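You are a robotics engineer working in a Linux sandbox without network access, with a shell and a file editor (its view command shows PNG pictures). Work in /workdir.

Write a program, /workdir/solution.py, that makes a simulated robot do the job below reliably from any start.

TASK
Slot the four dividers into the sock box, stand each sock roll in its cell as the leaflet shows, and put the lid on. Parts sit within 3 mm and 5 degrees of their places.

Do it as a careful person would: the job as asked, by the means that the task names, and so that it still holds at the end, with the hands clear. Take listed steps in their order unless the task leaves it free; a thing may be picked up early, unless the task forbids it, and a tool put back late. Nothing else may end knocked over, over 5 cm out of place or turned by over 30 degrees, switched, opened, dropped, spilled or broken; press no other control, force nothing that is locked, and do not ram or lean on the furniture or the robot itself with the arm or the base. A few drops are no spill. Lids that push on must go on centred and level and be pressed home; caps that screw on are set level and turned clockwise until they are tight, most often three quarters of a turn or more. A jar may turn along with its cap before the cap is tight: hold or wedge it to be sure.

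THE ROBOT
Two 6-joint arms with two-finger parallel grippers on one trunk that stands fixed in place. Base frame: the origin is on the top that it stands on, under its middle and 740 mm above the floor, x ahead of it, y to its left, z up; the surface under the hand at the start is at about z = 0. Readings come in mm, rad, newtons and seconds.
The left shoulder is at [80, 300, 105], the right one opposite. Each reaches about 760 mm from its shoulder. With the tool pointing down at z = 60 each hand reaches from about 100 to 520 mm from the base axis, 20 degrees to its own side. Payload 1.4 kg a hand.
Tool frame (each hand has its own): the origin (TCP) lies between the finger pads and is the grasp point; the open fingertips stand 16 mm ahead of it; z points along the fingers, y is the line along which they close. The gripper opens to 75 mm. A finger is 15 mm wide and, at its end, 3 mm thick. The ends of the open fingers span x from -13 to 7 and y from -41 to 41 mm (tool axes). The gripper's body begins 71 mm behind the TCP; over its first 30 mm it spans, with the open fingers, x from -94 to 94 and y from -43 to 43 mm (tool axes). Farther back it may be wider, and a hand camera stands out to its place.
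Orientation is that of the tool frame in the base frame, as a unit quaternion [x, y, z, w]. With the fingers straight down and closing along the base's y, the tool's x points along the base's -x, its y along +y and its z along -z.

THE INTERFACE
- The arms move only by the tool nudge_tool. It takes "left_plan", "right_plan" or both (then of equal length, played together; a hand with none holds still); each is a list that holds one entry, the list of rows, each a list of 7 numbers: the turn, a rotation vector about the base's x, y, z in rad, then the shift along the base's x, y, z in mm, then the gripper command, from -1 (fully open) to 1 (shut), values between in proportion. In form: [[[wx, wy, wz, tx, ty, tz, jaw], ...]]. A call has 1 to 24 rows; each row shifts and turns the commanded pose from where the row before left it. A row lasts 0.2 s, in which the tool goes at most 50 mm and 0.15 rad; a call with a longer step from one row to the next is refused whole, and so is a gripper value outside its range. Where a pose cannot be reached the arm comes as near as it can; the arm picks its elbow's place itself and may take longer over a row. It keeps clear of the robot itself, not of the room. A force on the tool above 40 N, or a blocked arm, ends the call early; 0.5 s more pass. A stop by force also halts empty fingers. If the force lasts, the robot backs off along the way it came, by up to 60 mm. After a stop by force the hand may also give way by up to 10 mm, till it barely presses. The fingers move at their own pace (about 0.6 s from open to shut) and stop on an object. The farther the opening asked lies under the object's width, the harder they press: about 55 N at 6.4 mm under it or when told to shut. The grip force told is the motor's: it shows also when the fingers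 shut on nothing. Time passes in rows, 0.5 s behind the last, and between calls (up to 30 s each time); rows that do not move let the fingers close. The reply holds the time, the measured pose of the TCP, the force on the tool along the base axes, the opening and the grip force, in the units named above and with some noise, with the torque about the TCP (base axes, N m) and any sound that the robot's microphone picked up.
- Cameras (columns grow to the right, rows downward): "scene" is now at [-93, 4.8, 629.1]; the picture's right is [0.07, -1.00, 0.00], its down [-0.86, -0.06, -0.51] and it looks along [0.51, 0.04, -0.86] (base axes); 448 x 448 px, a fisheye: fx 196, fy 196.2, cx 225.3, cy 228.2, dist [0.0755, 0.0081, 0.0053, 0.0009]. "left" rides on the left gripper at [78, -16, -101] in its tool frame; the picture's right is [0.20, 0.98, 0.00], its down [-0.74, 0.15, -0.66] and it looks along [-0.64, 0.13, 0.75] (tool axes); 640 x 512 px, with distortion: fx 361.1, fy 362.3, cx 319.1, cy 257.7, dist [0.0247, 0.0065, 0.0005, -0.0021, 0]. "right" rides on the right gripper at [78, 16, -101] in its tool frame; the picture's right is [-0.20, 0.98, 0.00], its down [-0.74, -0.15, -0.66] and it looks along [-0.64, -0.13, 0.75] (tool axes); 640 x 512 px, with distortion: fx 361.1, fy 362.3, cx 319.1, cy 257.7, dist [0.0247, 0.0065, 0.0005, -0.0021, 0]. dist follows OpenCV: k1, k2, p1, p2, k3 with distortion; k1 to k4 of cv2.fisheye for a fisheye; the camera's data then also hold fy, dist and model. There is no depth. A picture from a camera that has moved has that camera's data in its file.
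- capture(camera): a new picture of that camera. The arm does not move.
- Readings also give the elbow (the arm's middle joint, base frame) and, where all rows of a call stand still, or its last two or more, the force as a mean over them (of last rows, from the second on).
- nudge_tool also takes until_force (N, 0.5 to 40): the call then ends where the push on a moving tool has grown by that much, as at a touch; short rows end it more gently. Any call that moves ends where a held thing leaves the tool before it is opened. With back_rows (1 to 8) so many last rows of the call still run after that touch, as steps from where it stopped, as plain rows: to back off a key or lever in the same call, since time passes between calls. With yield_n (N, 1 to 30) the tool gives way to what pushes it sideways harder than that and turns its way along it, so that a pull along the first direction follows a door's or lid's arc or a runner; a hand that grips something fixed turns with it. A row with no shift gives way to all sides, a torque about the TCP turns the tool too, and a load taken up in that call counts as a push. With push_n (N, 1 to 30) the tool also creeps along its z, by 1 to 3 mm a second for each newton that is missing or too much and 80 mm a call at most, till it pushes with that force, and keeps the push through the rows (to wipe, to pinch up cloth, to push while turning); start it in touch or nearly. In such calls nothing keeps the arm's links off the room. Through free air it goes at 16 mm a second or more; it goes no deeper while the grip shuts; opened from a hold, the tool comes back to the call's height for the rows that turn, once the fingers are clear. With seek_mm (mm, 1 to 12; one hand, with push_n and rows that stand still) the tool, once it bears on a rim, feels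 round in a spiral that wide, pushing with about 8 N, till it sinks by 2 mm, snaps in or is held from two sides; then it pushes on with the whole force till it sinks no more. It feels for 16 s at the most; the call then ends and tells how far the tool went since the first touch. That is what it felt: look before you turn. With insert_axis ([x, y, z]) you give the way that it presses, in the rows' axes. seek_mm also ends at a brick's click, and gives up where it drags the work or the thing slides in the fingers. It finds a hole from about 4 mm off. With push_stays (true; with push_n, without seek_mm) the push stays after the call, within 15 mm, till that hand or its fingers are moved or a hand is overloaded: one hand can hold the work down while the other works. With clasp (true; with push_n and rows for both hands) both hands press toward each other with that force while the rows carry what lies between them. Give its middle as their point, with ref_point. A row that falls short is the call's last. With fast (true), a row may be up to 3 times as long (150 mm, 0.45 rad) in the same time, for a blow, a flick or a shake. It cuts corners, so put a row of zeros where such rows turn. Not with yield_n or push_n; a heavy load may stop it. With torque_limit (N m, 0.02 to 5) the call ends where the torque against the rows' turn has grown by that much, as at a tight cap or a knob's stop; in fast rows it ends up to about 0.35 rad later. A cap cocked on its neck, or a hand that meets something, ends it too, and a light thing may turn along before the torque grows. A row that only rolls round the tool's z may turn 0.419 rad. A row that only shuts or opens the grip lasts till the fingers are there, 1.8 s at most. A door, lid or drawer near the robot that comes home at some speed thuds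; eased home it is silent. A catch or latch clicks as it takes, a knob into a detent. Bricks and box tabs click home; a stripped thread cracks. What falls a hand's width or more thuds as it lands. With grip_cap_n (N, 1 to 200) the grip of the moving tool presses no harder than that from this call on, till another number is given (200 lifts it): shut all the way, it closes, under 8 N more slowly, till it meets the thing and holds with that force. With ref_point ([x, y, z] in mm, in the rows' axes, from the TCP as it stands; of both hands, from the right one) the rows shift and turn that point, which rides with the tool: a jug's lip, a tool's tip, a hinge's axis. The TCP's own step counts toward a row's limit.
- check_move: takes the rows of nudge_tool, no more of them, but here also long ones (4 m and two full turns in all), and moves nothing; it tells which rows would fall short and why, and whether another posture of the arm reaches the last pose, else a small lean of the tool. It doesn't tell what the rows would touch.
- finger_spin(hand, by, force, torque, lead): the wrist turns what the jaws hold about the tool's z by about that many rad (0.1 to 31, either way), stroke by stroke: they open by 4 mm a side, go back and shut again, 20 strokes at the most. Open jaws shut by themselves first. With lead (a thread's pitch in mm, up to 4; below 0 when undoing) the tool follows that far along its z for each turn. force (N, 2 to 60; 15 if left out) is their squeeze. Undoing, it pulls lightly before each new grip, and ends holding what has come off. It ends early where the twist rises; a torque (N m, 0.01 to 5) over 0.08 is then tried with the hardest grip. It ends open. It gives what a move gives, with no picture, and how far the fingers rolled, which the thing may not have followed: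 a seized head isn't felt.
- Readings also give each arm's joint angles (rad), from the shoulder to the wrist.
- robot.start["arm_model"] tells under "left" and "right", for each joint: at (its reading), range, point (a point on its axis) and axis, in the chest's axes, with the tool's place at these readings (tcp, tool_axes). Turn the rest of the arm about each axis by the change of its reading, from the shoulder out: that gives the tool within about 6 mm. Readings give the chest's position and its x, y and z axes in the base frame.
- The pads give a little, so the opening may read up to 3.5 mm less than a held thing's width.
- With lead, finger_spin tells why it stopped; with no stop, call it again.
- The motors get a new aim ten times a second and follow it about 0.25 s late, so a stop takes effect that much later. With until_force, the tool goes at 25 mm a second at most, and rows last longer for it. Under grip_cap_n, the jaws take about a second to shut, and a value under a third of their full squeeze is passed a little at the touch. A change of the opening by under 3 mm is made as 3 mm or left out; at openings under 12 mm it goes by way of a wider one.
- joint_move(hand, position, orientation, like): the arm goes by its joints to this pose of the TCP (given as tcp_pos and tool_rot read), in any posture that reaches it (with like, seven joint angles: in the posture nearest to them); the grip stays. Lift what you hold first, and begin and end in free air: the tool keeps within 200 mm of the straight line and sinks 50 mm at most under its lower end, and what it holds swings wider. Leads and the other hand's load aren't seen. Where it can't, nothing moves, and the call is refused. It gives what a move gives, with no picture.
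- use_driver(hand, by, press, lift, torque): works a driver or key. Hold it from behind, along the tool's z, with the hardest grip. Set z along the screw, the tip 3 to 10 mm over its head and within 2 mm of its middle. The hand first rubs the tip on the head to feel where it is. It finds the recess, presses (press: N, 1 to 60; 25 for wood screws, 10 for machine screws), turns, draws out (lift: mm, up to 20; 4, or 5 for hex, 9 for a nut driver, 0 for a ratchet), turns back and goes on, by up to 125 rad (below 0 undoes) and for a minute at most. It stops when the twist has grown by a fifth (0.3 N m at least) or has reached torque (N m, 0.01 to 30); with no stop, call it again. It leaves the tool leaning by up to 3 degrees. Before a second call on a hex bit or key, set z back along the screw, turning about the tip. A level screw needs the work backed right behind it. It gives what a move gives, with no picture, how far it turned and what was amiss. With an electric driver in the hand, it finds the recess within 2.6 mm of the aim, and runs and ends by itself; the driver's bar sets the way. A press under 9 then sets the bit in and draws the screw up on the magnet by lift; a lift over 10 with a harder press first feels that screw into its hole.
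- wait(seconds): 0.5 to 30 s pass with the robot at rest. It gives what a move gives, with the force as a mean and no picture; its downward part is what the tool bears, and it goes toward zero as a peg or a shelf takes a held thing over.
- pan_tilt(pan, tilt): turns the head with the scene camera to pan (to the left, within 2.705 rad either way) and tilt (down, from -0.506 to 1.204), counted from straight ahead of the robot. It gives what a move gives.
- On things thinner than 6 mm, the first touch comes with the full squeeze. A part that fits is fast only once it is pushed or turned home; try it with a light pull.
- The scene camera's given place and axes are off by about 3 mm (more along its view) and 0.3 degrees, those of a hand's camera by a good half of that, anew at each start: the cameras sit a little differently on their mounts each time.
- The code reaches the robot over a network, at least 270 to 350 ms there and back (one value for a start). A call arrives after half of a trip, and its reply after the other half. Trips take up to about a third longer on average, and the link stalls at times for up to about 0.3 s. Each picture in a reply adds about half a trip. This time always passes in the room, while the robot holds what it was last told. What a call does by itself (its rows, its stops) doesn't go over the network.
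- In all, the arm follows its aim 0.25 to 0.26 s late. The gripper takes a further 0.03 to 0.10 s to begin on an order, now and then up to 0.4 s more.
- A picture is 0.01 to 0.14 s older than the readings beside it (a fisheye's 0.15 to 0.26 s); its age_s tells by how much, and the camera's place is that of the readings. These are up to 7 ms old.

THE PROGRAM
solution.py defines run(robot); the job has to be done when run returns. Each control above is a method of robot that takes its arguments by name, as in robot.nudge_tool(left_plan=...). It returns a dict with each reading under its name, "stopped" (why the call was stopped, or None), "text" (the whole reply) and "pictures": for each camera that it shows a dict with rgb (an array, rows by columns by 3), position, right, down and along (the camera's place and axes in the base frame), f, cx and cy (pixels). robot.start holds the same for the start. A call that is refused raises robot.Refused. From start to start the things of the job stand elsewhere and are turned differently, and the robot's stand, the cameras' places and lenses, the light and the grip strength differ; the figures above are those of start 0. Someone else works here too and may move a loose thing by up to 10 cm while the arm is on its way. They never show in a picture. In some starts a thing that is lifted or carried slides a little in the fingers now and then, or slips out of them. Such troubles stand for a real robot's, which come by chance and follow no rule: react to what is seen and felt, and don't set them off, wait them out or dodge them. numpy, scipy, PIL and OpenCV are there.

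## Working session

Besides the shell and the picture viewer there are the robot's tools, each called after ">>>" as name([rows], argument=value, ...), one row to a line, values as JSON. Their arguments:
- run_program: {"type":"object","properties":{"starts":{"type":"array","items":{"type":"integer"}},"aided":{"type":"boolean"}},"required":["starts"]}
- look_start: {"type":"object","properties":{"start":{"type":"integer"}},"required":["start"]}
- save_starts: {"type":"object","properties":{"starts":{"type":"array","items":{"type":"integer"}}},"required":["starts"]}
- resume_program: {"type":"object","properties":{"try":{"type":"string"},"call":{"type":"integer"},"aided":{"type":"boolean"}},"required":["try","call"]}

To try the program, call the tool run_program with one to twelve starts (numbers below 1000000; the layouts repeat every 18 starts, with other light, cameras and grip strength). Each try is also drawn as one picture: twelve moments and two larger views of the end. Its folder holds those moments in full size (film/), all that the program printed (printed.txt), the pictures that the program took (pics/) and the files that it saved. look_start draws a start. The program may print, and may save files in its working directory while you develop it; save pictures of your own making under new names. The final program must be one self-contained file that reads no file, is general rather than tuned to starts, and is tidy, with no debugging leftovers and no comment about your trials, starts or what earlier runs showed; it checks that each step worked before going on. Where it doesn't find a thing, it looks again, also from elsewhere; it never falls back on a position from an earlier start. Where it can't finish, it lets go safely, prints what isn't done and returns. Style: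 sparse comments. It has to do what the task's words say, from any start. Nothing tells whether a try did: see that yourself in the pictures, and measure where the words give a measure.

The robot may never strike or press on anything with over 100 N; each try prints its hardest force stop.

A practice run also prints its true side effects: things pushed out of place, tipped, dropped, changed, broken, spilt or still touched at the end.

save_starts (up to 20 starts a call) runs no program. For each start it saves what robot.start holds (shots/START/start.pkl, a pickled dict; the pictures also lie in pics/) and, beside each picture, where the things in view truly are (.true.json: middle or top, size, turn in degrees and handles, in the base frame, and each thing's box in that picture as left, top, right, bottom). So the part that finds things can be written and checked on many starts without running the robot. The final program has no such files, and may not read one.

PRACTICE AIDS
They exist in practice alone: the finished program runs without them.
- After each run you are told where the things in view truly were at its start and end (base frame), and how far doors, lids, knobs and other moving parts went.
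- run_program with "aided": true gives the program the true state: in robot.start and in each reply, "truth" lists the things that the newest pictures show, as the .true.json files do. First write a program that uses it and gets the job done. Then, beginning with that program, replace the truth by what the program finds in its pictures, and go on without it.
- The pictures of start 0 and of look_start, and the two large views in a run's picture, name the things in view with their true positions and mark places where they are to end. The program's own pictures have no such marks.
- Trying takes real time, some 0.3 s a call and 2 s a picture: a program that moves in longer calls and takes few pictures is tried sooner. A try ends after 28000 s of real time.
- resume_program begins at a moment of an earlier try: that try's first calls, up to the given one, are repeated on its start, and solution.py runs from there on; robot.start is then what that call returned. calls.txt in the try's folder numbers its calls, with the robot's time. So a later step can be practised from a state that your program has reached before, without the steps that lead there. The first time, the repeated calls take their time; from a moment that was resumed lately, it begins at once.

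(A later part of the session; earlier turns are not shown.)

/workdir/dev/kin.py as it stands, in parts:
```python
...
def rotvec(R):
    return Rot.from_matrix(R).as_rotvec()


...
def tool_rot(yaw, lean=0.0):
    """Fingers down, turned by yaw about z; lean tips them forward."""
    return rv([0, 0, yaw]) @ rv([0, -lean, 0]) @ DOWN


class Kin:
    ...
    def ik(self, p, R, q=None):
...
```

```bash
cd /workdir && cat > dev/basic.py <<'EOF'
import pickle, cv2
CAM_P = {'left': np.array([78., -16, -101]), 'right': np.array([78., 16, -101])}

class Bot:
    def __init__(self, robot):
        self.robot = robot
        self.last = robot.start
        self.kin = {h: Kin(robot.start['arm_model'][h], np.array([0, 0, 105.])) for h in ('left', 'right')}
        self.cmd = {h: self.pose(h) for h in self.kin}
        self.jaw = {h: -1.0 for h in self.kin}
        self.n = 0

    def pose(self, h):
        return np.array(self.last[h + '_tcp_pos']), Rot.from_quat(self.last[h + '_tool_rot']).as_matrix()

    def go(self, h, p, R, jaw=None, step=40, **kw):
        p = np.array(p, float)
        p0, R0 = self.pose(h)
        if jaw is not None: self.jaw[h] = jaw
        w = rotvec(R @ R0.T)
        n = int(max(1, np.ceil(np.linalg.norm(p - p0) / step), np.ceil(np.linalg.norm(w) / 0.13)))
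        rows = [[*(w / n), *((p - p0) / n), self.jaw[h]] for _ in range(n)]
        rows = [[float(v) for v in r] for r in rows]
        for i in range(0, n, 24):
            self.last = self.robot.nudge_tool(**{h + '_plan': [rows[i:i + 24]]}, **kw)
        pm, Rm = self.pose(h)
        print(h, 'go', p.round(1), 'err', (pm - p).round(1), np.degrees(rotvec(Rm @ R.T)).round(1), 'margin %.2f' % self.kin[h].ik(p, R)[1], self.last['stopped'], self.last[h + '_wrist_force'], list(self.last['pictures']), 't', self.last['t'])

    def snap(self, c):
        r = self.robot.capture(camera=c)
        self.last = r
        pickle.dump(r, open('snap%03d_%s.pkl' % (self.n, c), 'wb'))
        self.n += 1
        return r['pictures'][c]
EOF
cat > dev/ex1.py <<'EOF'
def run(robot):
    b = Bot(robot)
    D = np.radians
    b.go('left', [330, 330, 160], tool_rot(0, D(5)))
    print(b.last['text'])
    b.snap('left')
    print(b.last['text'])
    b.go('left', [330, 330, 160], tool_rot(0, D(5)))
    b.go('left', [330, 330, 160], tool_rot(0, D(5)))
    b.go('left', [240, 390, 150], tool_rot(0, 0)); b.snap('left')
    b.go('left', [260, 400, 110], tool_rot(D(80), 0)); b.snap('left')
    b.go('left', [260, 400, 110], tool_rot(D(-80), 0)); b.snap('left')
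    b.go('left', [400, 430, 110], tool_rot(D(10), 0)); b.snap('left')
    b.go('left', [300, 300, 160], tool_rot(D(-20), 0))
    b.go('left', [290, 80, 160], tool_rot(D(-20), 0)); b.snap('left')
    b.go('left', [325, 80, 150], tool_rot(D(-90), 0)); b.snap('left')
    b.go('left', [325, 80, 150], tool_rot(D(45), 0)); b.snap('left')
    b.go('left', [330, 100, 200], tool_rot(D(-20), D(20)))
    b.go('left', [480, 60, 190], tool_rot(D(-10), D(35))); b.snap('left')
    b.go('left', [540, -20, 150], tool_rot(D(-10), D(35))); b.snap('left')
    b.go('left', [400, 100, 250], tool_rot(D(-10), D(35)))
    b.go('left', [200, 550, 160], tool_rot(D(60), 0)); b.snap('scene')
    r = robot.pan_tilt(pan=0.6, tilt=0.9); print(r['text'])
    b.snap('scene')
EOF
cat dev/kin.py dev/basic.py dev/ex1.py > solution.py
```

```text
(no output)
```

>>> run_program(starts=[1], aided=true)

```text
start 1: the program crashed; ended at 2 s after 2 calls; force stops 0; side effects: none; picture: runs/003_start1/film.png
truly, at the start (base frame, mm): long divider middle [324.0, 433.0, 24.0], turned -89.0 degrees; short divider middle [194.0, 390.0, 32.0], turned -90.0 degrees; long divider middle [296.0, 390.0, 32.0], turned -90.0 degrees; short divider middle [228.0, 390.0, 32.0], turned -90.0 degrees; black sock roll middle [116.0, -93.0, 32.0], turned 47.0 degrees; grey sock roll middle [119.0, 73.0, 32.0], turned 40.0 degrees; white sock roll middle [563.0, -268.0, 32.0], turned 83.0 degrees; blue sock roll middle [194.0, -439.0, 32.0], turned -82.0 degrees; green sock roll middle [276.0, -404.0, 32.0], turned 30.0 degrees; teal sock roll middle [507.0, 100.0, 32.0], turned 170.0 degrees; red sock roll middle [455.0, -216.0, 32.0], turned -162.0 degrees; yellow sock roll middle [357.0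, -210.0, 32.0], turned 72.0 degrees; pink sock roll middle [349.0, -117.0, 32.0], turned -59.0 degrees; sock box lid middle [481.0, 429.0, 18.0], turned -91.0 degrees; sock box middle [325.0, 80.0, 40.0], turned -90.0 degrees; leaflet middle [678.0, 22.0, 133.0], turned -90.0 degrees
truly, at the end (base frame, mm): long divider middle [324.0, 433.0, 24.0], turned -89.0 degrees; short divider middle [194.0, 390.0, 32.0], turned -90.0 degrees; long divider middle [296.0, 390.0, 32.0], turned -90.0 degrees; short divider middle [228.0, 390.0, 32.0], turned -90.0 degrees; black sock roll middle [116.0, -93.0, 32.0], turned 47.0 degrees; grey sock roll middle [119.0, 73.0, 32.0], turned 40.0 degrees; white sock roll middle [563.0, -268.0, 32.0], turned 83.0 degrees; blue sock roll middle [194.0, -439.0, 32.0], turned -82.0 degrees; green sock roll middle [276.0, -404.0, 32.0], turned 30.0 degrees; teal sock roll middle [507.0, 100.0, 32.0], turned 170.0 degrees; red sock roll middle [455.0, -216.0, 32.0], turned -162.0 degrees; yellow sock roll middle [357.0, -210.0, 32.0], turned 72.0 degrees; pink sock roll middle [349.0, -117.0, 32.0], turned -59.0 degrees; sock box lid middle [481.0, 429.0, 18.0], turned -91.0 degrees; sock box middle [325.0, 80.0, 40.0], turned -90.0 degrees; leaflet middle [678.0, 22.0, 133.0], turned -90.0 degrees
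left go [330. 330. 160.] err [-0.5 -2.2 -0.8] [-0.2  0.9  0.9] margin 0.15 None [3.9, -0.1, 1.8] [] t 1.3
t: 1.3
left_tcp_pos: [329.5, 327.8, 159.2]
left_tool_rot: [-0.008, 0.999, -0.001, 0.036]
left_wrist_force: [3.9, -0.1, 1.8]
left_wrist_torque: [0.0, 0.04, 0.08]
left_width: 75.0
left_grip_force: 0.1
left_joint angles: [-0.094, 0.103, 0.0, 1.571, 1.395, 1.564, -0.079]
left_elbow: [107.0, 304.1, 368.0]
right_tcp_pos: [399.7, -297.0, 130.7]
right_tool_rot: [0.004, 1.0, 0.004, 0.004]
right_wrist_force: [0.8, 0.2, 0.6]
right_wrist_torque: [-0.01, -0.01, 0.02]
right_width: 75.0
right_grip_force: 0.0
right_joint angles: [0.003, 0.433, 0.0, 1.271, 1.429, 1.562, 0.012]
right_elbow: [191.0, -300.0, 345.1]
left joints allow a turn about the tool's z of: [2.094, -2.269]
chest position: [0.1, -0.2, 104.9]
chest axes: [[1.0, 0.0, 0.0], [0.0, 1.0, 0.0], [0.0, 0.0, 1.0]]
head pan, tilt: [0.033, 0.766]
taken
Traceback (most recent call last):
  File "solution.py", line 104, in run
    b.go('left', [330, 330, 160], tool_rot(0, D(5)))
    ~~~~^^^^^^^^^^^^^^^^^^^^^^^^^^^^^^^^^^^^^^^^^^^^
  File "solution.py", line 80, in go
    p0, R0 = self.pose(h)
             ~~~~~~~~~^^^
  File "solution.py", line 76, in pose
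    return np.array(self.last[h + '_tcp_pos']), Rot.from_quat(self.last[h + '_tool_rot']).as_matrix()
                    ~~~~~~~~~^^^^^^^^^^^^^^^^
KeyError: 'left_tcp_pos'
```

```bash
cd /workdir && python3 - <<'EOF'
s=open('dev/basic.py').read()
s=s.replace("        self.last = r\n        pickle.dump(r,","        r = {**self.last, **r}\n        pickle.dump(r,")
open('dev/basic.py','w').write(s)
s=open('dev/ex1.py').read()
s=s.replace("    print(b.last['text'])\n","")
open('dev/ex1.py','w').write(s)
EOF
cat dev/kin.py dev/basic.py dev/ex1.py > solution.py
```

```text
(no output)
```

>>> run_program(starts=[1], aided=true)

```text
start 1: the program ran to its end; ended at 47 s after 29 calls; force stops 0; side effects: none; picture: runs/004_start1/film.png
truly, at the start (base frame, mm): long divider middle [324.0, 433.0, 24.0], turned -89.0 degrees; short divider middle [194.0, 390.0, 32.0], turned -90.0 degrees; long divider middle [296.0, 390.0, 32.0], turned -90.0 degrees; short divider middle [228.0, 390.0, 32.0], turned -90.0 degrees; black sock roll middle [116.0, -93.0, 32.0], turned 47.0 degrees; grey sock roll middle [119.0, 73.0, 32.0], turned 40.0 degrees; white sock roll middle [563.0, -268.0, 32.0], turned 83.0 degrees; blue sock roll middle [194.0, -439.0, 32.0], turned -82.0 degrees; green sock roll middle [276.0, -404.0, 32.0], turned 30.0 degrees; teal sock roll middle [507.0, 100.0, 32.0], turned 170.0 degrees; red sock roll middle [455.0, -216.0, 32.0], turned -162.0 degrees; yellow sock roll middle [357.0, -210.0, 32.0], turned 72.0 degrees; pink sock roll middle [349.0, -117.0, 32.0], turned -59.0 degrees; sock box lid middle [481.0, 429.0, 18.0], turned -91.0 degrees; sock box middle [325.0, 80.0, 40.0], turned -90.0 degrees; leaflet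 middle [678.0, 22.0, 133.0], turned -90.0 degrees
truly, at the end (base frame, mm): long divider middle [324.0, 433.0, 24.0], turned -89.0 degrees; short divider middle [194.0, 390.0, 32.0], turned -90.0 degrees; long divider middle [296.0, 390.0, 32.0], turned -90.0 degrees; short divider middle [228.0, 390.0, 32.0], turned -90.0 degrees; black sock roll middle [116.0, -93.0, 32.0], turned 47.0 degrees; grey sock roll middle [119.0, 73.0, 32.0], turned 40.0 degrees; white sock roll middle [563.0, -268.0, 32.0], turned 83.0 degrees; green sock roll middle [276.0, -404.0, 32.0], turned 30.0 degrees; teal sock roll middle [507.0, 100.0, 32.0], turned 170.0 degrees; red sock roll middle [455.0, -216.0, 32.0], turned -162.0 degrees; yellow sock roll middle [357.0, -210.0, 32.0], turned 72.0 degrees; pink sock roll middle [349.0, -117.0, 32.0], turned -59.0 degrees; sock box lid middle [481.0, 429.0, 18.0], turned -91.0 degrees; sock box middle [325.0, 80.0, 40.0], turned -90.0 degrees; leaflet middle [678.0, 22.0, 133.0], turned -90.0 degrees
left go [330. 330. 160.] err [-0.5 -2.2 -0.8] [-0.2  0.9  0.9] margin 0.15 None [3.9, -0.1, 1.8] [] t 1.3
left go [330. 330. 160.] err [-0.8  1.6 -0.2] [ 0.1 -0.2 -0.3] margin 0.15 None [5.8, -0.9, 2.7] [] t 2.8
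left go [330. 330. 160.] err [-0.4  0.8 -0.1] [ 0.1 -0.3 -0.7] margin 0.15 None [-2.0, 0.0, -3.9] [] t 3.9
left go [240. 390. 150.] err [ 3.2 -1.3  1.8] [ 0.  -0.8  1.4] margin 0.11 None [3.3, 0.8, 1.5] [] t 5.3
left go [260. 400. 110.] err [-4.2  0.3 -0.6] [-0.4  0.5 -2.5] margin 0.28 None [3.9, 3.4, 1.4] [] t 8.9
left go [260. 400. 110.] err [ 3.   0.8 -0.8] [-0.4  0.2  3.2] margin 0.26 None [4.6, 1.7, 1.5] [] t 14.6
left go [400. 430. 110.] err [0.9 1.1 0.3] [-0.2 -0.5 -3.8] margin 0.13 None [-7.9, -2.7, -2.4] [] t 18.3
left go [300. 300. 160.] err [ 0.1 -2.3 -0.6] [-0.4  0.2  2.1] margin 0.08 None [3.9, 0.8, 2.3] [] t 20.7
left go [290.  80. 160.] err [-0.5  0.2 -0.1] [-0.5  0.1 -1.6] margin 0.02 None [-4.3, 3.0, -4.0] [] t 22.7
left go [325.  80. 150.] err [-4.6  0.8  0. ] [0.9 0.1 3.2] margin 0.03 None [6.0, -5.5, 3.9] [] t 26.1
left go [325.  80. 150.] err [ 2.3  2.3 -0.2] [ 1.3  0.8 -3.8] margin 0.07 None [7.0, -3.9, 3.2] [] t 31.0
left go [330. 100. 200.] err [-1.5 -0.7 -0.3] [-0.9  1.3  3.3] margin 0.24 None [5.0, -2.9, 3.8] [] t 34.2
left go [480.  60. 190.] err [-3.7 -1.1  0.6] [-0.   0.4 -1.7] margin 0.47 None [-6.0, 3.8, -4.0] [] t 35.9
left go [540. -20. 150.] err [-12.   24.2  16.2] [-0.3 -1.9 -1.1] margin -9.00 None [-2.0, 2.6, -0.8] [] t 37.9
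left go [400. 100. 250.] err [ 2.  -0.5 -3.1] [ 0.5 -0.1 -0.1] margin 0.32 None [-1.9, 0.7, -2.4] [] t 40.3
left go [200. 550. 160.] err [ 0.   6.  -0.5] [ 0.1 -0.4  0.9] margin 0.05 None [-2.2, -5.0, -2.8] [] t 43.8
t: 46.0
left_tcp_pos: [198.4, 554.8, 160.0]
left_tool_rot: [-0.508, 0.861, -0.003, -0.002]
left_wrist_force: [-1.2, -2.5, -1.3]
left_wrist_torque: [0.0, -0.07, 0.08]
left_width: 75.0
left_grip_force: 0.0
left_joint angles: [-1.075, 0.255, 0.0, 1.4, 1.496, 1.567, -0.007]
left_elbow: [101.1, 376.0, 361.1]
right_tcp_pos: [399.7, -297.1, 130.6]
right_tool_rot: [0.004, 1.0, 0.004, 0.004]
right_wrist_force: [-0.3, -0.2, 0.6]
right_wrist_torque: [0.02, 0.02, -0.01]
right_width: 75.0
right_grip_force: 0.1
right_joint angles: [0.003, 0.433, 0.0, 1.271, 1.429, 1.562, 0.012]
right_elbow: [191.0, -300.0, 345.1]
chest position: [0.1, -0.2, 104.9]
chest axes: [[1.0, 0.0, 0.0], [0.0, 1.0, 0.0], [0.0, 0.0, 1.0]]
head pan, tilt: [0.6, 0.902]
```

```bash
cd /workdir/runs/004_start1; ls . pics film; cat calls.txt | head -40; python3 -c "
import cv2,glob,numpy as np
f=sorted(glob.glob('pics/*left.png'))
print(f)
ims=[cv2.imread(x) for x in f][1:]
cv2.imwrite('/workdir/pics/a.png',np.vstack([np.hstack(ims[1:3]),np.hstack(ims[3:5])]))
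cv2.imwrite('/workdir/pics/b.png',np.vstack([np.hstack(ims[5:7]),np.hstack(ims[7:9])]))
"
```

```text
.:
calls.txt
film
film.png
pics
printed.txt
snap000_left.pkl
snap001_left.pkl
snap002_left.pkl
snap003_left.pkl
snap004_left.pkl
snap005_left.pkl
snap006_left.pkl
snap007_left.pkl
snap008_left.pkl
snap009_left.pkl
snap010_scene.pkl
snap011_scene.pkl
solution.py

film:
00_0s.png
01_5s.png
02_15s.png
03_21s.png
04_26s.png
05_31s.png
06_31s.png
07_38s.png
08_44s.png
09_44s.png
10_46s.png
11_47s.png

pics:
000_left.json
000_left.png
000_right.json
000_right.png
000_scene.json
000_scene.png
002_left.json
002_left.png
007_left.json
007_left.png
009_left.json
009_left.png
012_left.json
012_left.png
014_left.json
014_left.png
018_left.json
018_left.png
021_left.json
021_left.png
023_left.json
023_left.png
027_left.json
027_left.png
030_left.json
030_left.png
034_scene.json
034_scene.png
036_scene.json
036_scene.png
1 1.3 s nudge_tool
2 1.6 s capture
3 2.8 s nudge_tool
4 3.9 s nudge_tool
5 5.3 s nudge_tool
6 5.6 s capture
7 8.9 s nudge_tool
8 9.2 s capture
9 14.6 s nudge_tool
10 14.9 s capture
11 18.3 s nudge_tool
12 18.7 s capture
13 20.7 s nudge_tool
14 22.7 s nudge_tool
15 23.1 s capture
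16 26.1 s nudge_tool
17 26.4 s capture
18 31.0 s nudge_tool
19 31.4 s capture
20 34.2 s nudge_tool
21 35.9 s nudge_tool
22 36.2 s capture
23 37.9 s nudge_tool
24 38.2 s capture
25 40.3 s nudge_tool
26 43.8 s nudge_tool
27 44.1 s capture
28 46.0 s pan_tilt
29 46.4 s capture
['pics/000_left.png', 'pics/002_left.png', 'pics/007_left.png', 'pics/009_left.png', 'pics/012_left.png', 'pics/014_left.png', 'pics/018_left.png', 'pics/021_left.png', 'pics/023_left.png', 'pics/027_left.png', 'pics/030_left.png']
```

View /workdir/runs/004_start1/film.png

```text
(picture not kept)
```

View /workdir/pics/a.png

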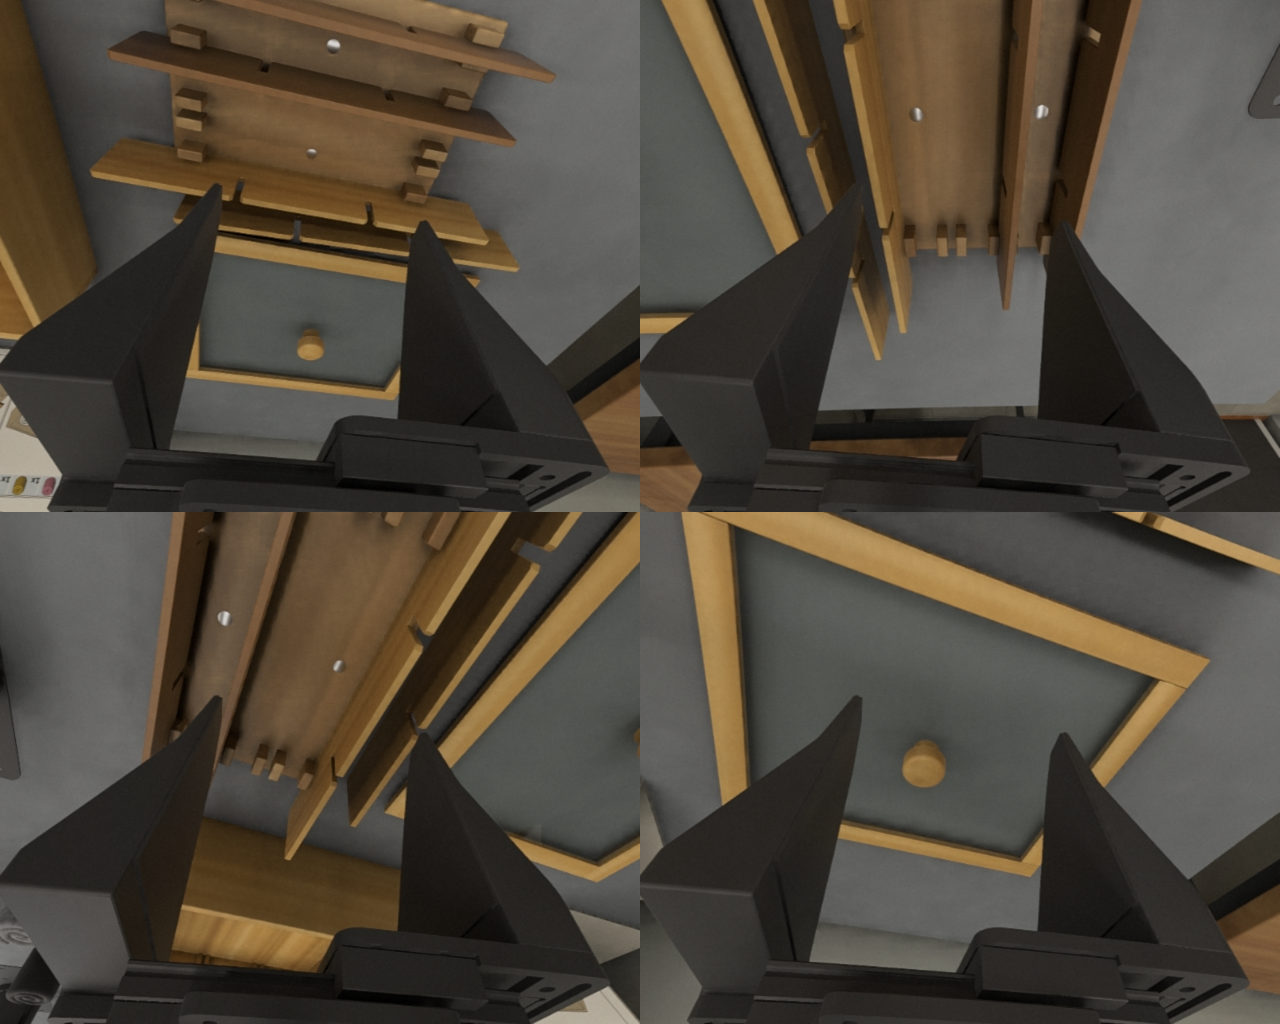

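View /workdir/pics/b.png

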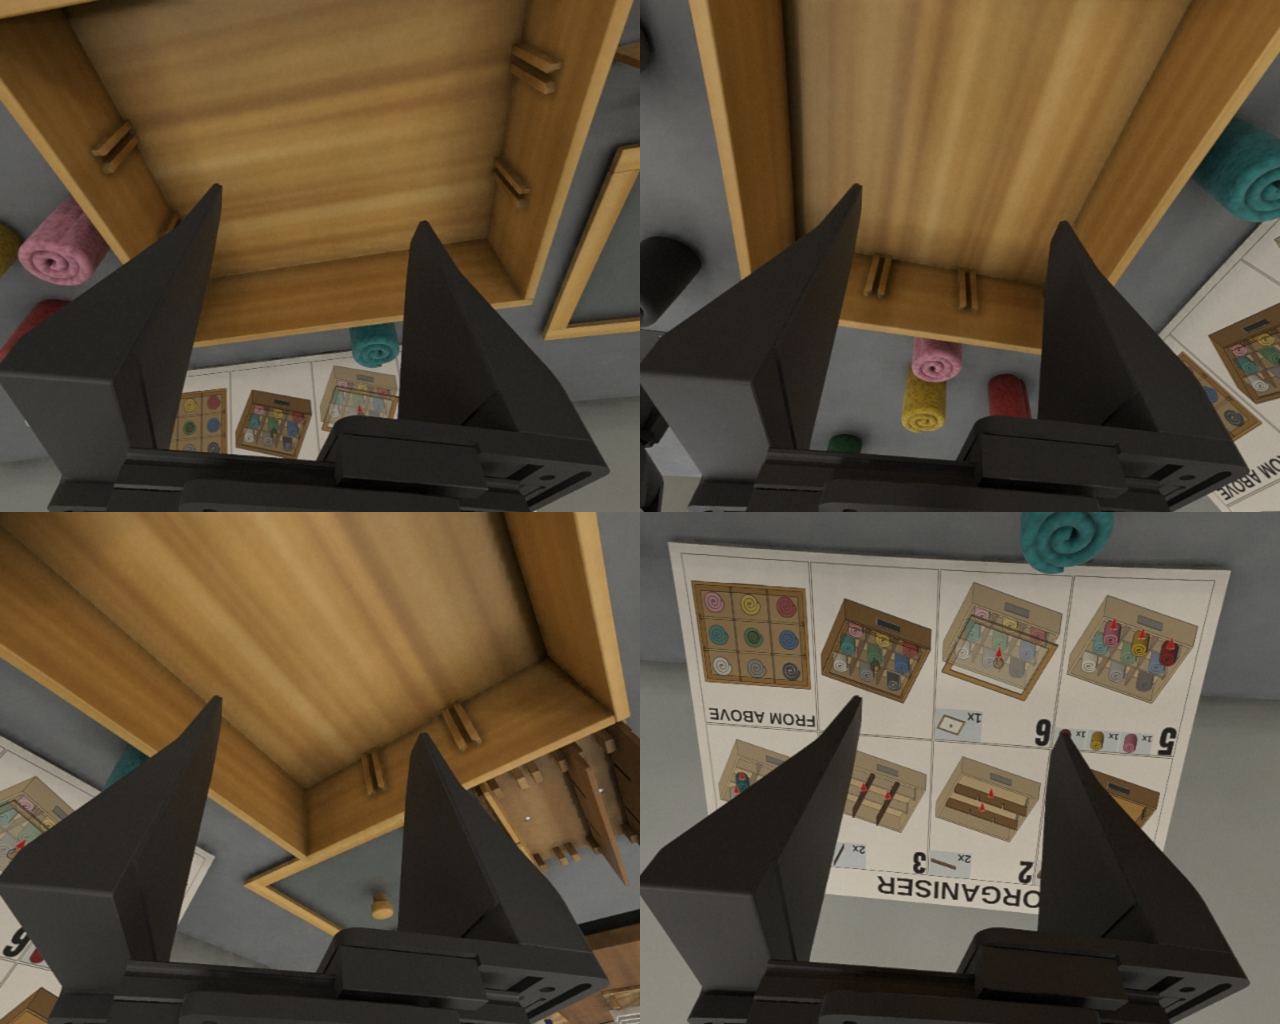

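```bash
cd /workdir/runs/004_start1; python3 -c "
import cv2,glob,numpy as np
a=cv2.imread('pics/027_left.png')[::-1,::-1]
b=cv2.imread('pics/030_left.png')[::-1,::-1]
cv2.imwrite('/workdir/pics/a.png',cv2.resize(a[100:512],None,fx=2.2,fy=2.2,interpolation=cv2.INTER_CUBIC))
cv2.imwrite('/workdir/pics/b.png',cv2.resize(b[100:512],None,fx=2.2,fy=2.2,interpolation=cv2.INTER_CUBIC))
ims=[]
for i in range(18):
    import json
    im=cv2.imread(f'/workdir/shots/{i}/pics/000_scene.png')
    t=[t for t in json.load(open(f'/workdir/shots/{i}/pics/000_scene.true.json'))['things'] if t['name']=='leaflet'][0]
    l,tp,r,bt=t['box']
    ims.append(cv2.resize(im[bt-50:bt,r-60:r],None,fx=4,fy=4,interpolation=cv2.INTER_CUBIC))
cv2.imwrite('/workdir/pics/c.png',np.vstack([np.hstack(ims[i*6:i*6+6]) for i in range(3)]))
"
```

```text
(no output)
```

View /workdir/pics/b.png

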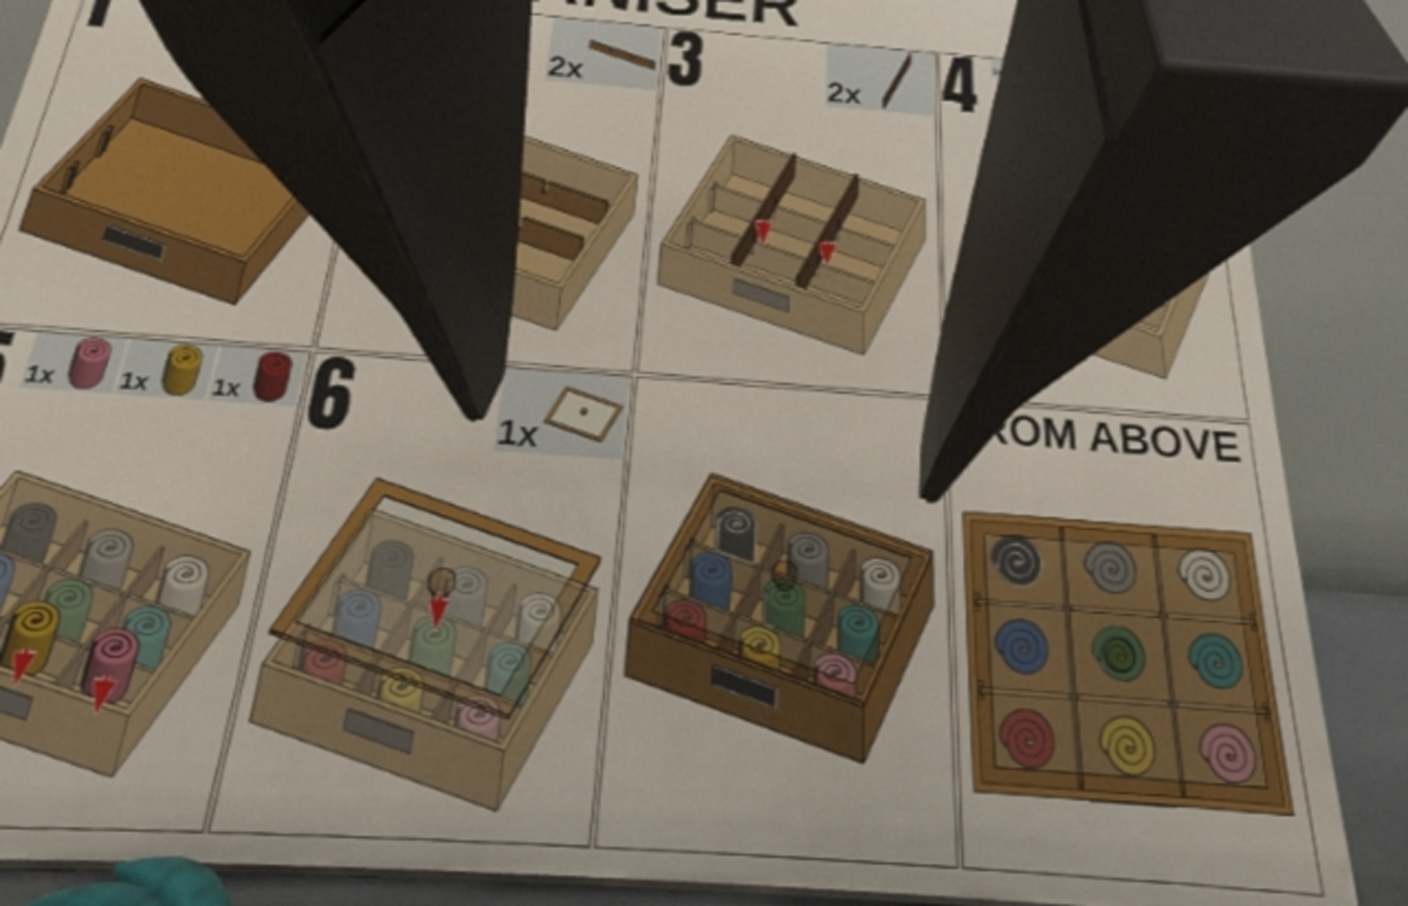

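View /workdir/pics/c.png

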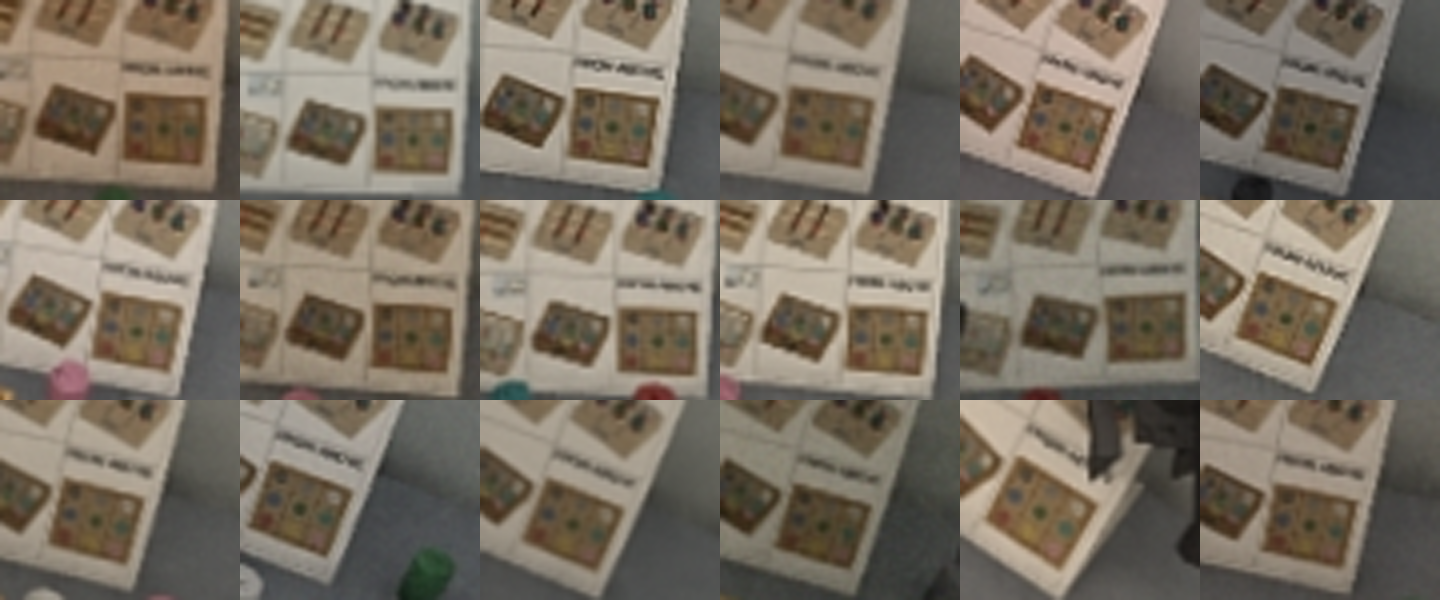

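```bash
cd /workdir && cat > dev/ex2.py <<'EOF'
def run(robot):
    b = Bot(robot)
    D = np.radians
    # box at (325,280)
    b.go('left', [325, 290, 150], tool_rot(0, 0)); b.snap('left')
    b.go('left', [325, 290, 150], tool_rot(D(90), 0), jaw=0.88); b.snap('left')
    b.go('left', [289, 300, 110], tool_rot(D(90), 0)); b.snap('left')
    b.go('left', [289, 370, 100], tool_rot(D(90), 0), jaw=-1); b.snap('left')
    b.go('left', [289, 370, 50], tool_rot(D(90), 0)); b.snap('left')
    b.go('left', [289, 370, 100], tool_rot(D(90), 0))
    b.go('left', [289, 440, 105], tool_rot(D(90), 0)); b.snap('left')
    b.go('left', [320, 375, 105], tool_rot(D(0), 0)); b.snap('left')
    b.go('left', [320, 365, 55], tool_rot(D(0), 0)); b.snap('left')
    b.go('left', [320, 365, 110], tool_rot(D(0), 0))
    b.go('left', [325, 280, 150], tool_rot(D(-90), 0), jaw=0.88); b.snap('left')
    b.go('left', [325, 280, 150], tool_rot(D(0), 0)); b.snap('left')
    b.go('left', [250, 280, 220], tool_rot(D(0), D(15)), jaw=-1); b.snap('left')
    b.go('left', [300, 280, 160], tool_rot(D(0), D(-10)), jaw=-1); b.snap('left')
    b.go('left', [260, 590, 130], tool_rot(D(0), 0)); b.snap('left')
    b.go('left', [260, 590, 130], tool_rot(D(90), 0)); b.snap('left')
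    b.go('left', [290, 590, 85], tool_rot(D(0), 0)); b.snap('left')
    b.go('left', [330, 550, 80], tool_rot(D(0), 0)); b.snap('left')
    b.go('left', [220, 600, 80], tool_rot(D(0), 0)); b.snap('left')
    b.go('left', [400, 560, 150], tool_rot(D(40), D(15))); b.snap('left')
    b.go('left', [440, 560, 60], tool_rot(D(40), D(30))); b.snap('left')
    b.go('left', [400, 560, 150], tool_rot(D(40), D(15)))
EOF
cat dev/kin.py dev/basic.py dev/ex2.py > solution.py
```

```text
(no output)
```

>>> run_program(starts=[2], aided=true)

```text
start 2: the program ran to its end; ended at 52 s after 41 calls; force stops 0; side effects: none; picture: runs/005_start2/film.png
truly, at the start (base frame, mm): long divider middle [329.0, 642.0, 24.0], turned -87.0 degrees; short divider middle [194.0, 590.0, 32.0], turned -90.0 degrees; long divider middle [296.0, 590.0, 32.0], turned -90.0 degrees; short divider middle [228.0, 590.0, 32.0], turned -90.0 degrees; black sock roll middle [126.0, 54.0, 32.0], turned 146.0 degrees; grey sock roll middle [48.0, -146.0, 32.0], turned 95.0 degrees; white sock roll middle [360.0, 61.0, 32.0], turned 29.0 degrees; blue sock roll middle [440.0, -52.0, 32.0], turned -151.0 degrees; green sock roll middle [454.0, 94.0, 32.0], turned 84.0 degrees; teal sock roll middle [488.0, 24.0, 32.0], turned -102.0 degrees; red sock roll middle [283.0, -167.0, 32.0], turned 86.0 degrees; yellow sock roll middle [114.0, 172.0, 32.0], turned -163.0 degrees; pink sock roll middle [452.0, -188.0, 32.0], turned 161.0 degrees; sock box lid middle [498.0, 611.0, 18.0], turned 85.0 degrees; sock box middle [325.0, 280.0, 40.0], turned -90.0 degrees; leaflet middle [665.0, 238.0, 133.0], turned -90.0 degrees
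truly, at the end (base frame, mm): long divider middle [329.0, 642.0, 24.0], turned -87.0 degrees; short divider middle [194.0, 590.0, 32.0], turned -90.0 degrees; long divider middle [296.0, 590.0, 32.0], turned -90.0 degrees; short divider middle [228.0, 590.0, 32.0], turned -90.0 degrees; black sock roll middle [126.0, 54.0, 32.0], turned 146.0 degrees; grey sock roll middle [48.0, -146.0, 32.0], turned 95.0 degrees; white sock roll middle [360.0, 61.0, 32.0], turned 29.0 degrees; blue sock roll middle [440.0, -52.0, 32.0], turned -151.0 degrees; green sock roll middle [454.0, 94.0, 32.0], turned 84.0 degrees; teal sock roll middle [488.0, 24.0, 32.0], turned -102.0 degrees; red sock roll middle [283.0, -167.0, 32.0], turned 86.0 degrees; yellow sock roll middle [114.0, 172.0, 32.0], turned -163.0 degrees; pink sock roll middle [452.0, -188.0, 32.0], turned 161.0 degrees; sock box lid middle [498.0, 611.0, 18.0], turned 85.0 degrees; sock box middle [325.0, 280.0, 40.0], turned -90.0 degrees; leaflet middle [665.0, 238.0, 133.0], turned -90.0 degrees
left go [325. 290. 150.] err [ 2.3 -0.3 -0.9] [-0.5  0.2 -0.3] margin 0.11 None [4.3, 1.1, 1.1] [] t 1.3
left go [325. 290. 150.] err [-3.1 -1.2  0.7] [-0.2  0.5 -1.6] margin 0.12 None [4.9, 0.1, 2.3] [] t 5.2
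left go [289. 300. 110.] err [-3.4 -0.4  2.2] [-0.1  1.1  2.4] margin 0.27 None [3.9, -0.4, 2.8] [] t 6.9
left go [289. 370. 100.] err [ 1.8  0.4 -2.3] [ 0.3 -0.5  1.4] margin 0.32 None [-3.6, -1.9, -1.6] [] t 8.5
left go [289. 370.  50.] err [-2.3 -3.3  5.9] [-0.9  0.1 -1.5] margin 0.52 None [-3.3, -1.0, 13.9] [] t 10.2
left go [289. 370. 100.] err [ 8.8  4.3 -6.6] [ 1.  -1.8 -1.2] margin 0.32 None [0.4, 0.9, -3.0] [] t 11.9
left go [289. 440. 105.] err [-0.4  0.4  0.8] [ 0.3 -0.   2.1] margin 0.30 None [-3.0, -2.8, -1.6] [] t 13.1
left go [320. 375. 105.] err [-4.3 -1.6  0.5] [ 0.6  0.2 -0.3] margin 0.29 None [0.6, -0.1, 1.2] [] t 17.1
left go [320. 365.  55.] err [-7.2 -1.4  5. ] [-0.2  1.8 -1.5] margin 0.48 None [-0.6, -4.6, 11.4] [] t 18.8
left go [320. 365. 110.] err [11.7  4.2 -8.7] [ 0.6 -2.4 -0.2] margin 0.27 None [0.4, 0.2, -2.6] [] t 20.5
left go [325. 280. 150.] err [-4.2 -3.9  1. ] [ 0.2 -0.2  2.4] margin 0.12 None [0.0, -0.1, -2.9] [] t 23.9
left go [325. 280. 150.] err [0.4 3.5 1.6] [ 0.2  0.3 -3.6] margin 0.11 None [0.6, -0.6, -0.1] [] t 27.5
left go [250. 280. 220.] err [ 2.  -2.4 -0.5] [-1.  -0.2  0.7] margin 0.03 None [1.1, 1.6, 2.1] [] t 29.4
left go [300. 280. 160.] err [-29.2  -1.4  33. ] [  0.  -14.9   1.8] margin -0.07 None [-2.6, -0.4, -4.2] [] t 31.1
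left go [260. 590. 130.] err [ 0.  -0.4 -0.2] [ 0.3 -0.2  1. ] margin 0.11 None [-3.6, -4.6, -3.6] [] t 34.0
left go [260. 590. 130.] err [-4.1  1.  -1.2] [-1.   0.3 -3.4] margin 0.09 None [4.5, 8.5, 1.6] [] t 37.8
left go [290. 590.  85.] err [ 0.6 -2.6 -0.4] [-1.1  0.7  3.7] margin 0.25 None [5.7, 6.2, 1.5] [] t 41.5
left go [330. 550.  80.] err [-0.6  1.2  0. ] [-0.1 -0.3 -2.5] margin 0.26 None [4.6, 3.6, 0.4] [] t 43.2
left go [220. 600.  80.] err [ 1.8 -1.9 -0.1] [-0.1 -0.1  2.1] margin 0.33 None [4.1, 5.5, 0.2] [] t 45.0
left go [400. 560. 150.] err [4. 5. 3.] [ 1.5 -0.6 -3.5] margin 0.19 None [-6.2, -4.6, -2.8] [] t 47.5
left go [440. 560.  60.] err [-14.1 -11.4  -5.9] [-3.4  3.3  1.3] margin 0.94 None [6.2, 4.4, -0.4] [] t 49.4
left go [400. 560. 150.] err [20.7 17.5  7.6] [ 5.  -5.2  2.2] margin 0.19 None [-4.7, -3.7, -2.0] [] t 51.4
```

```bash
cd /workdir; cat > dev/mont.py <<'EOF'
import cv2,glob,numpy as np,sys
def mont(files,out,cols=2,scale=1.0):
    ims=[cv2.imread(x) if isinstance(x,str) else x for x in files]
    H=max(i.shape[0] for i in ims); W=max(i.shape[1] for i in ims)
    o=[]
    for f,i in zip(files,ims):
        c=np.zeros((H,W,3),np.uint8); c[:i.shape[0],:i.shape[1]]=i
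        c=cv2.resize(c,None,fx=scale,fy=scale,interpolation=cv2.INTER_AREA if scale<1 else cv2.INTER_CUBIC)
        if isinstance(f,str): cv2.putText(c,f.split('/')[-1][:-4],(3,c.shape[0]-5),0,0.45,(0,255,255),1)
        o.append(c)
    while len(o)%cols: o.append(np.zeros_like(o[0]))
    cv2.imwrite(out,np.vstack([np.hstack(o[i:i+cols]) for i in range(0,len(o),cols)]))
if __name__=='__main__':
    mont(sys.argv[4:],sys.argv[1],int(sys.argv[2]),float(sys.argv[3]))
EOF
f=($(ls runs/005_start2/pics/*left.png)); echo ${f[@]}; python3 dev/mont.py pics/a.png 2 1 ${f[@]:2:6};  python3 dev/mont.py pics/b.png 2 1 ${f[@]:14:6}
```

```text
runs/005_start2/pics/000_left.png runs/005_start2/pics/002_left.png runs/005_start2/pics/005_left.png runs/005_start2/pics/007_left.png runs/005_start2/pics/009_left.png runs/005_start2/pics/012_left.png runs/005_start2/pics/015_left.png runs/005_start2/pics/018_left.png runs/005_start2/pics/020_left.png runs/005_start2/pics/024_left.png runs/005_start2/pics/026_left.png runs/005_start2/pics/029_left.png runs/005_start2/pics/031_left.png runs/005_start2/pics/033_left.png runs/005_start2/pics/036_left.png runs/005_start2/pics/038_left.png runs/005_start2/pics/041_left.png runs/005_start2/pics/043_left.png runs/005_start2/pics/045_left.png runs/005_start2/pics/048_left.png
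```

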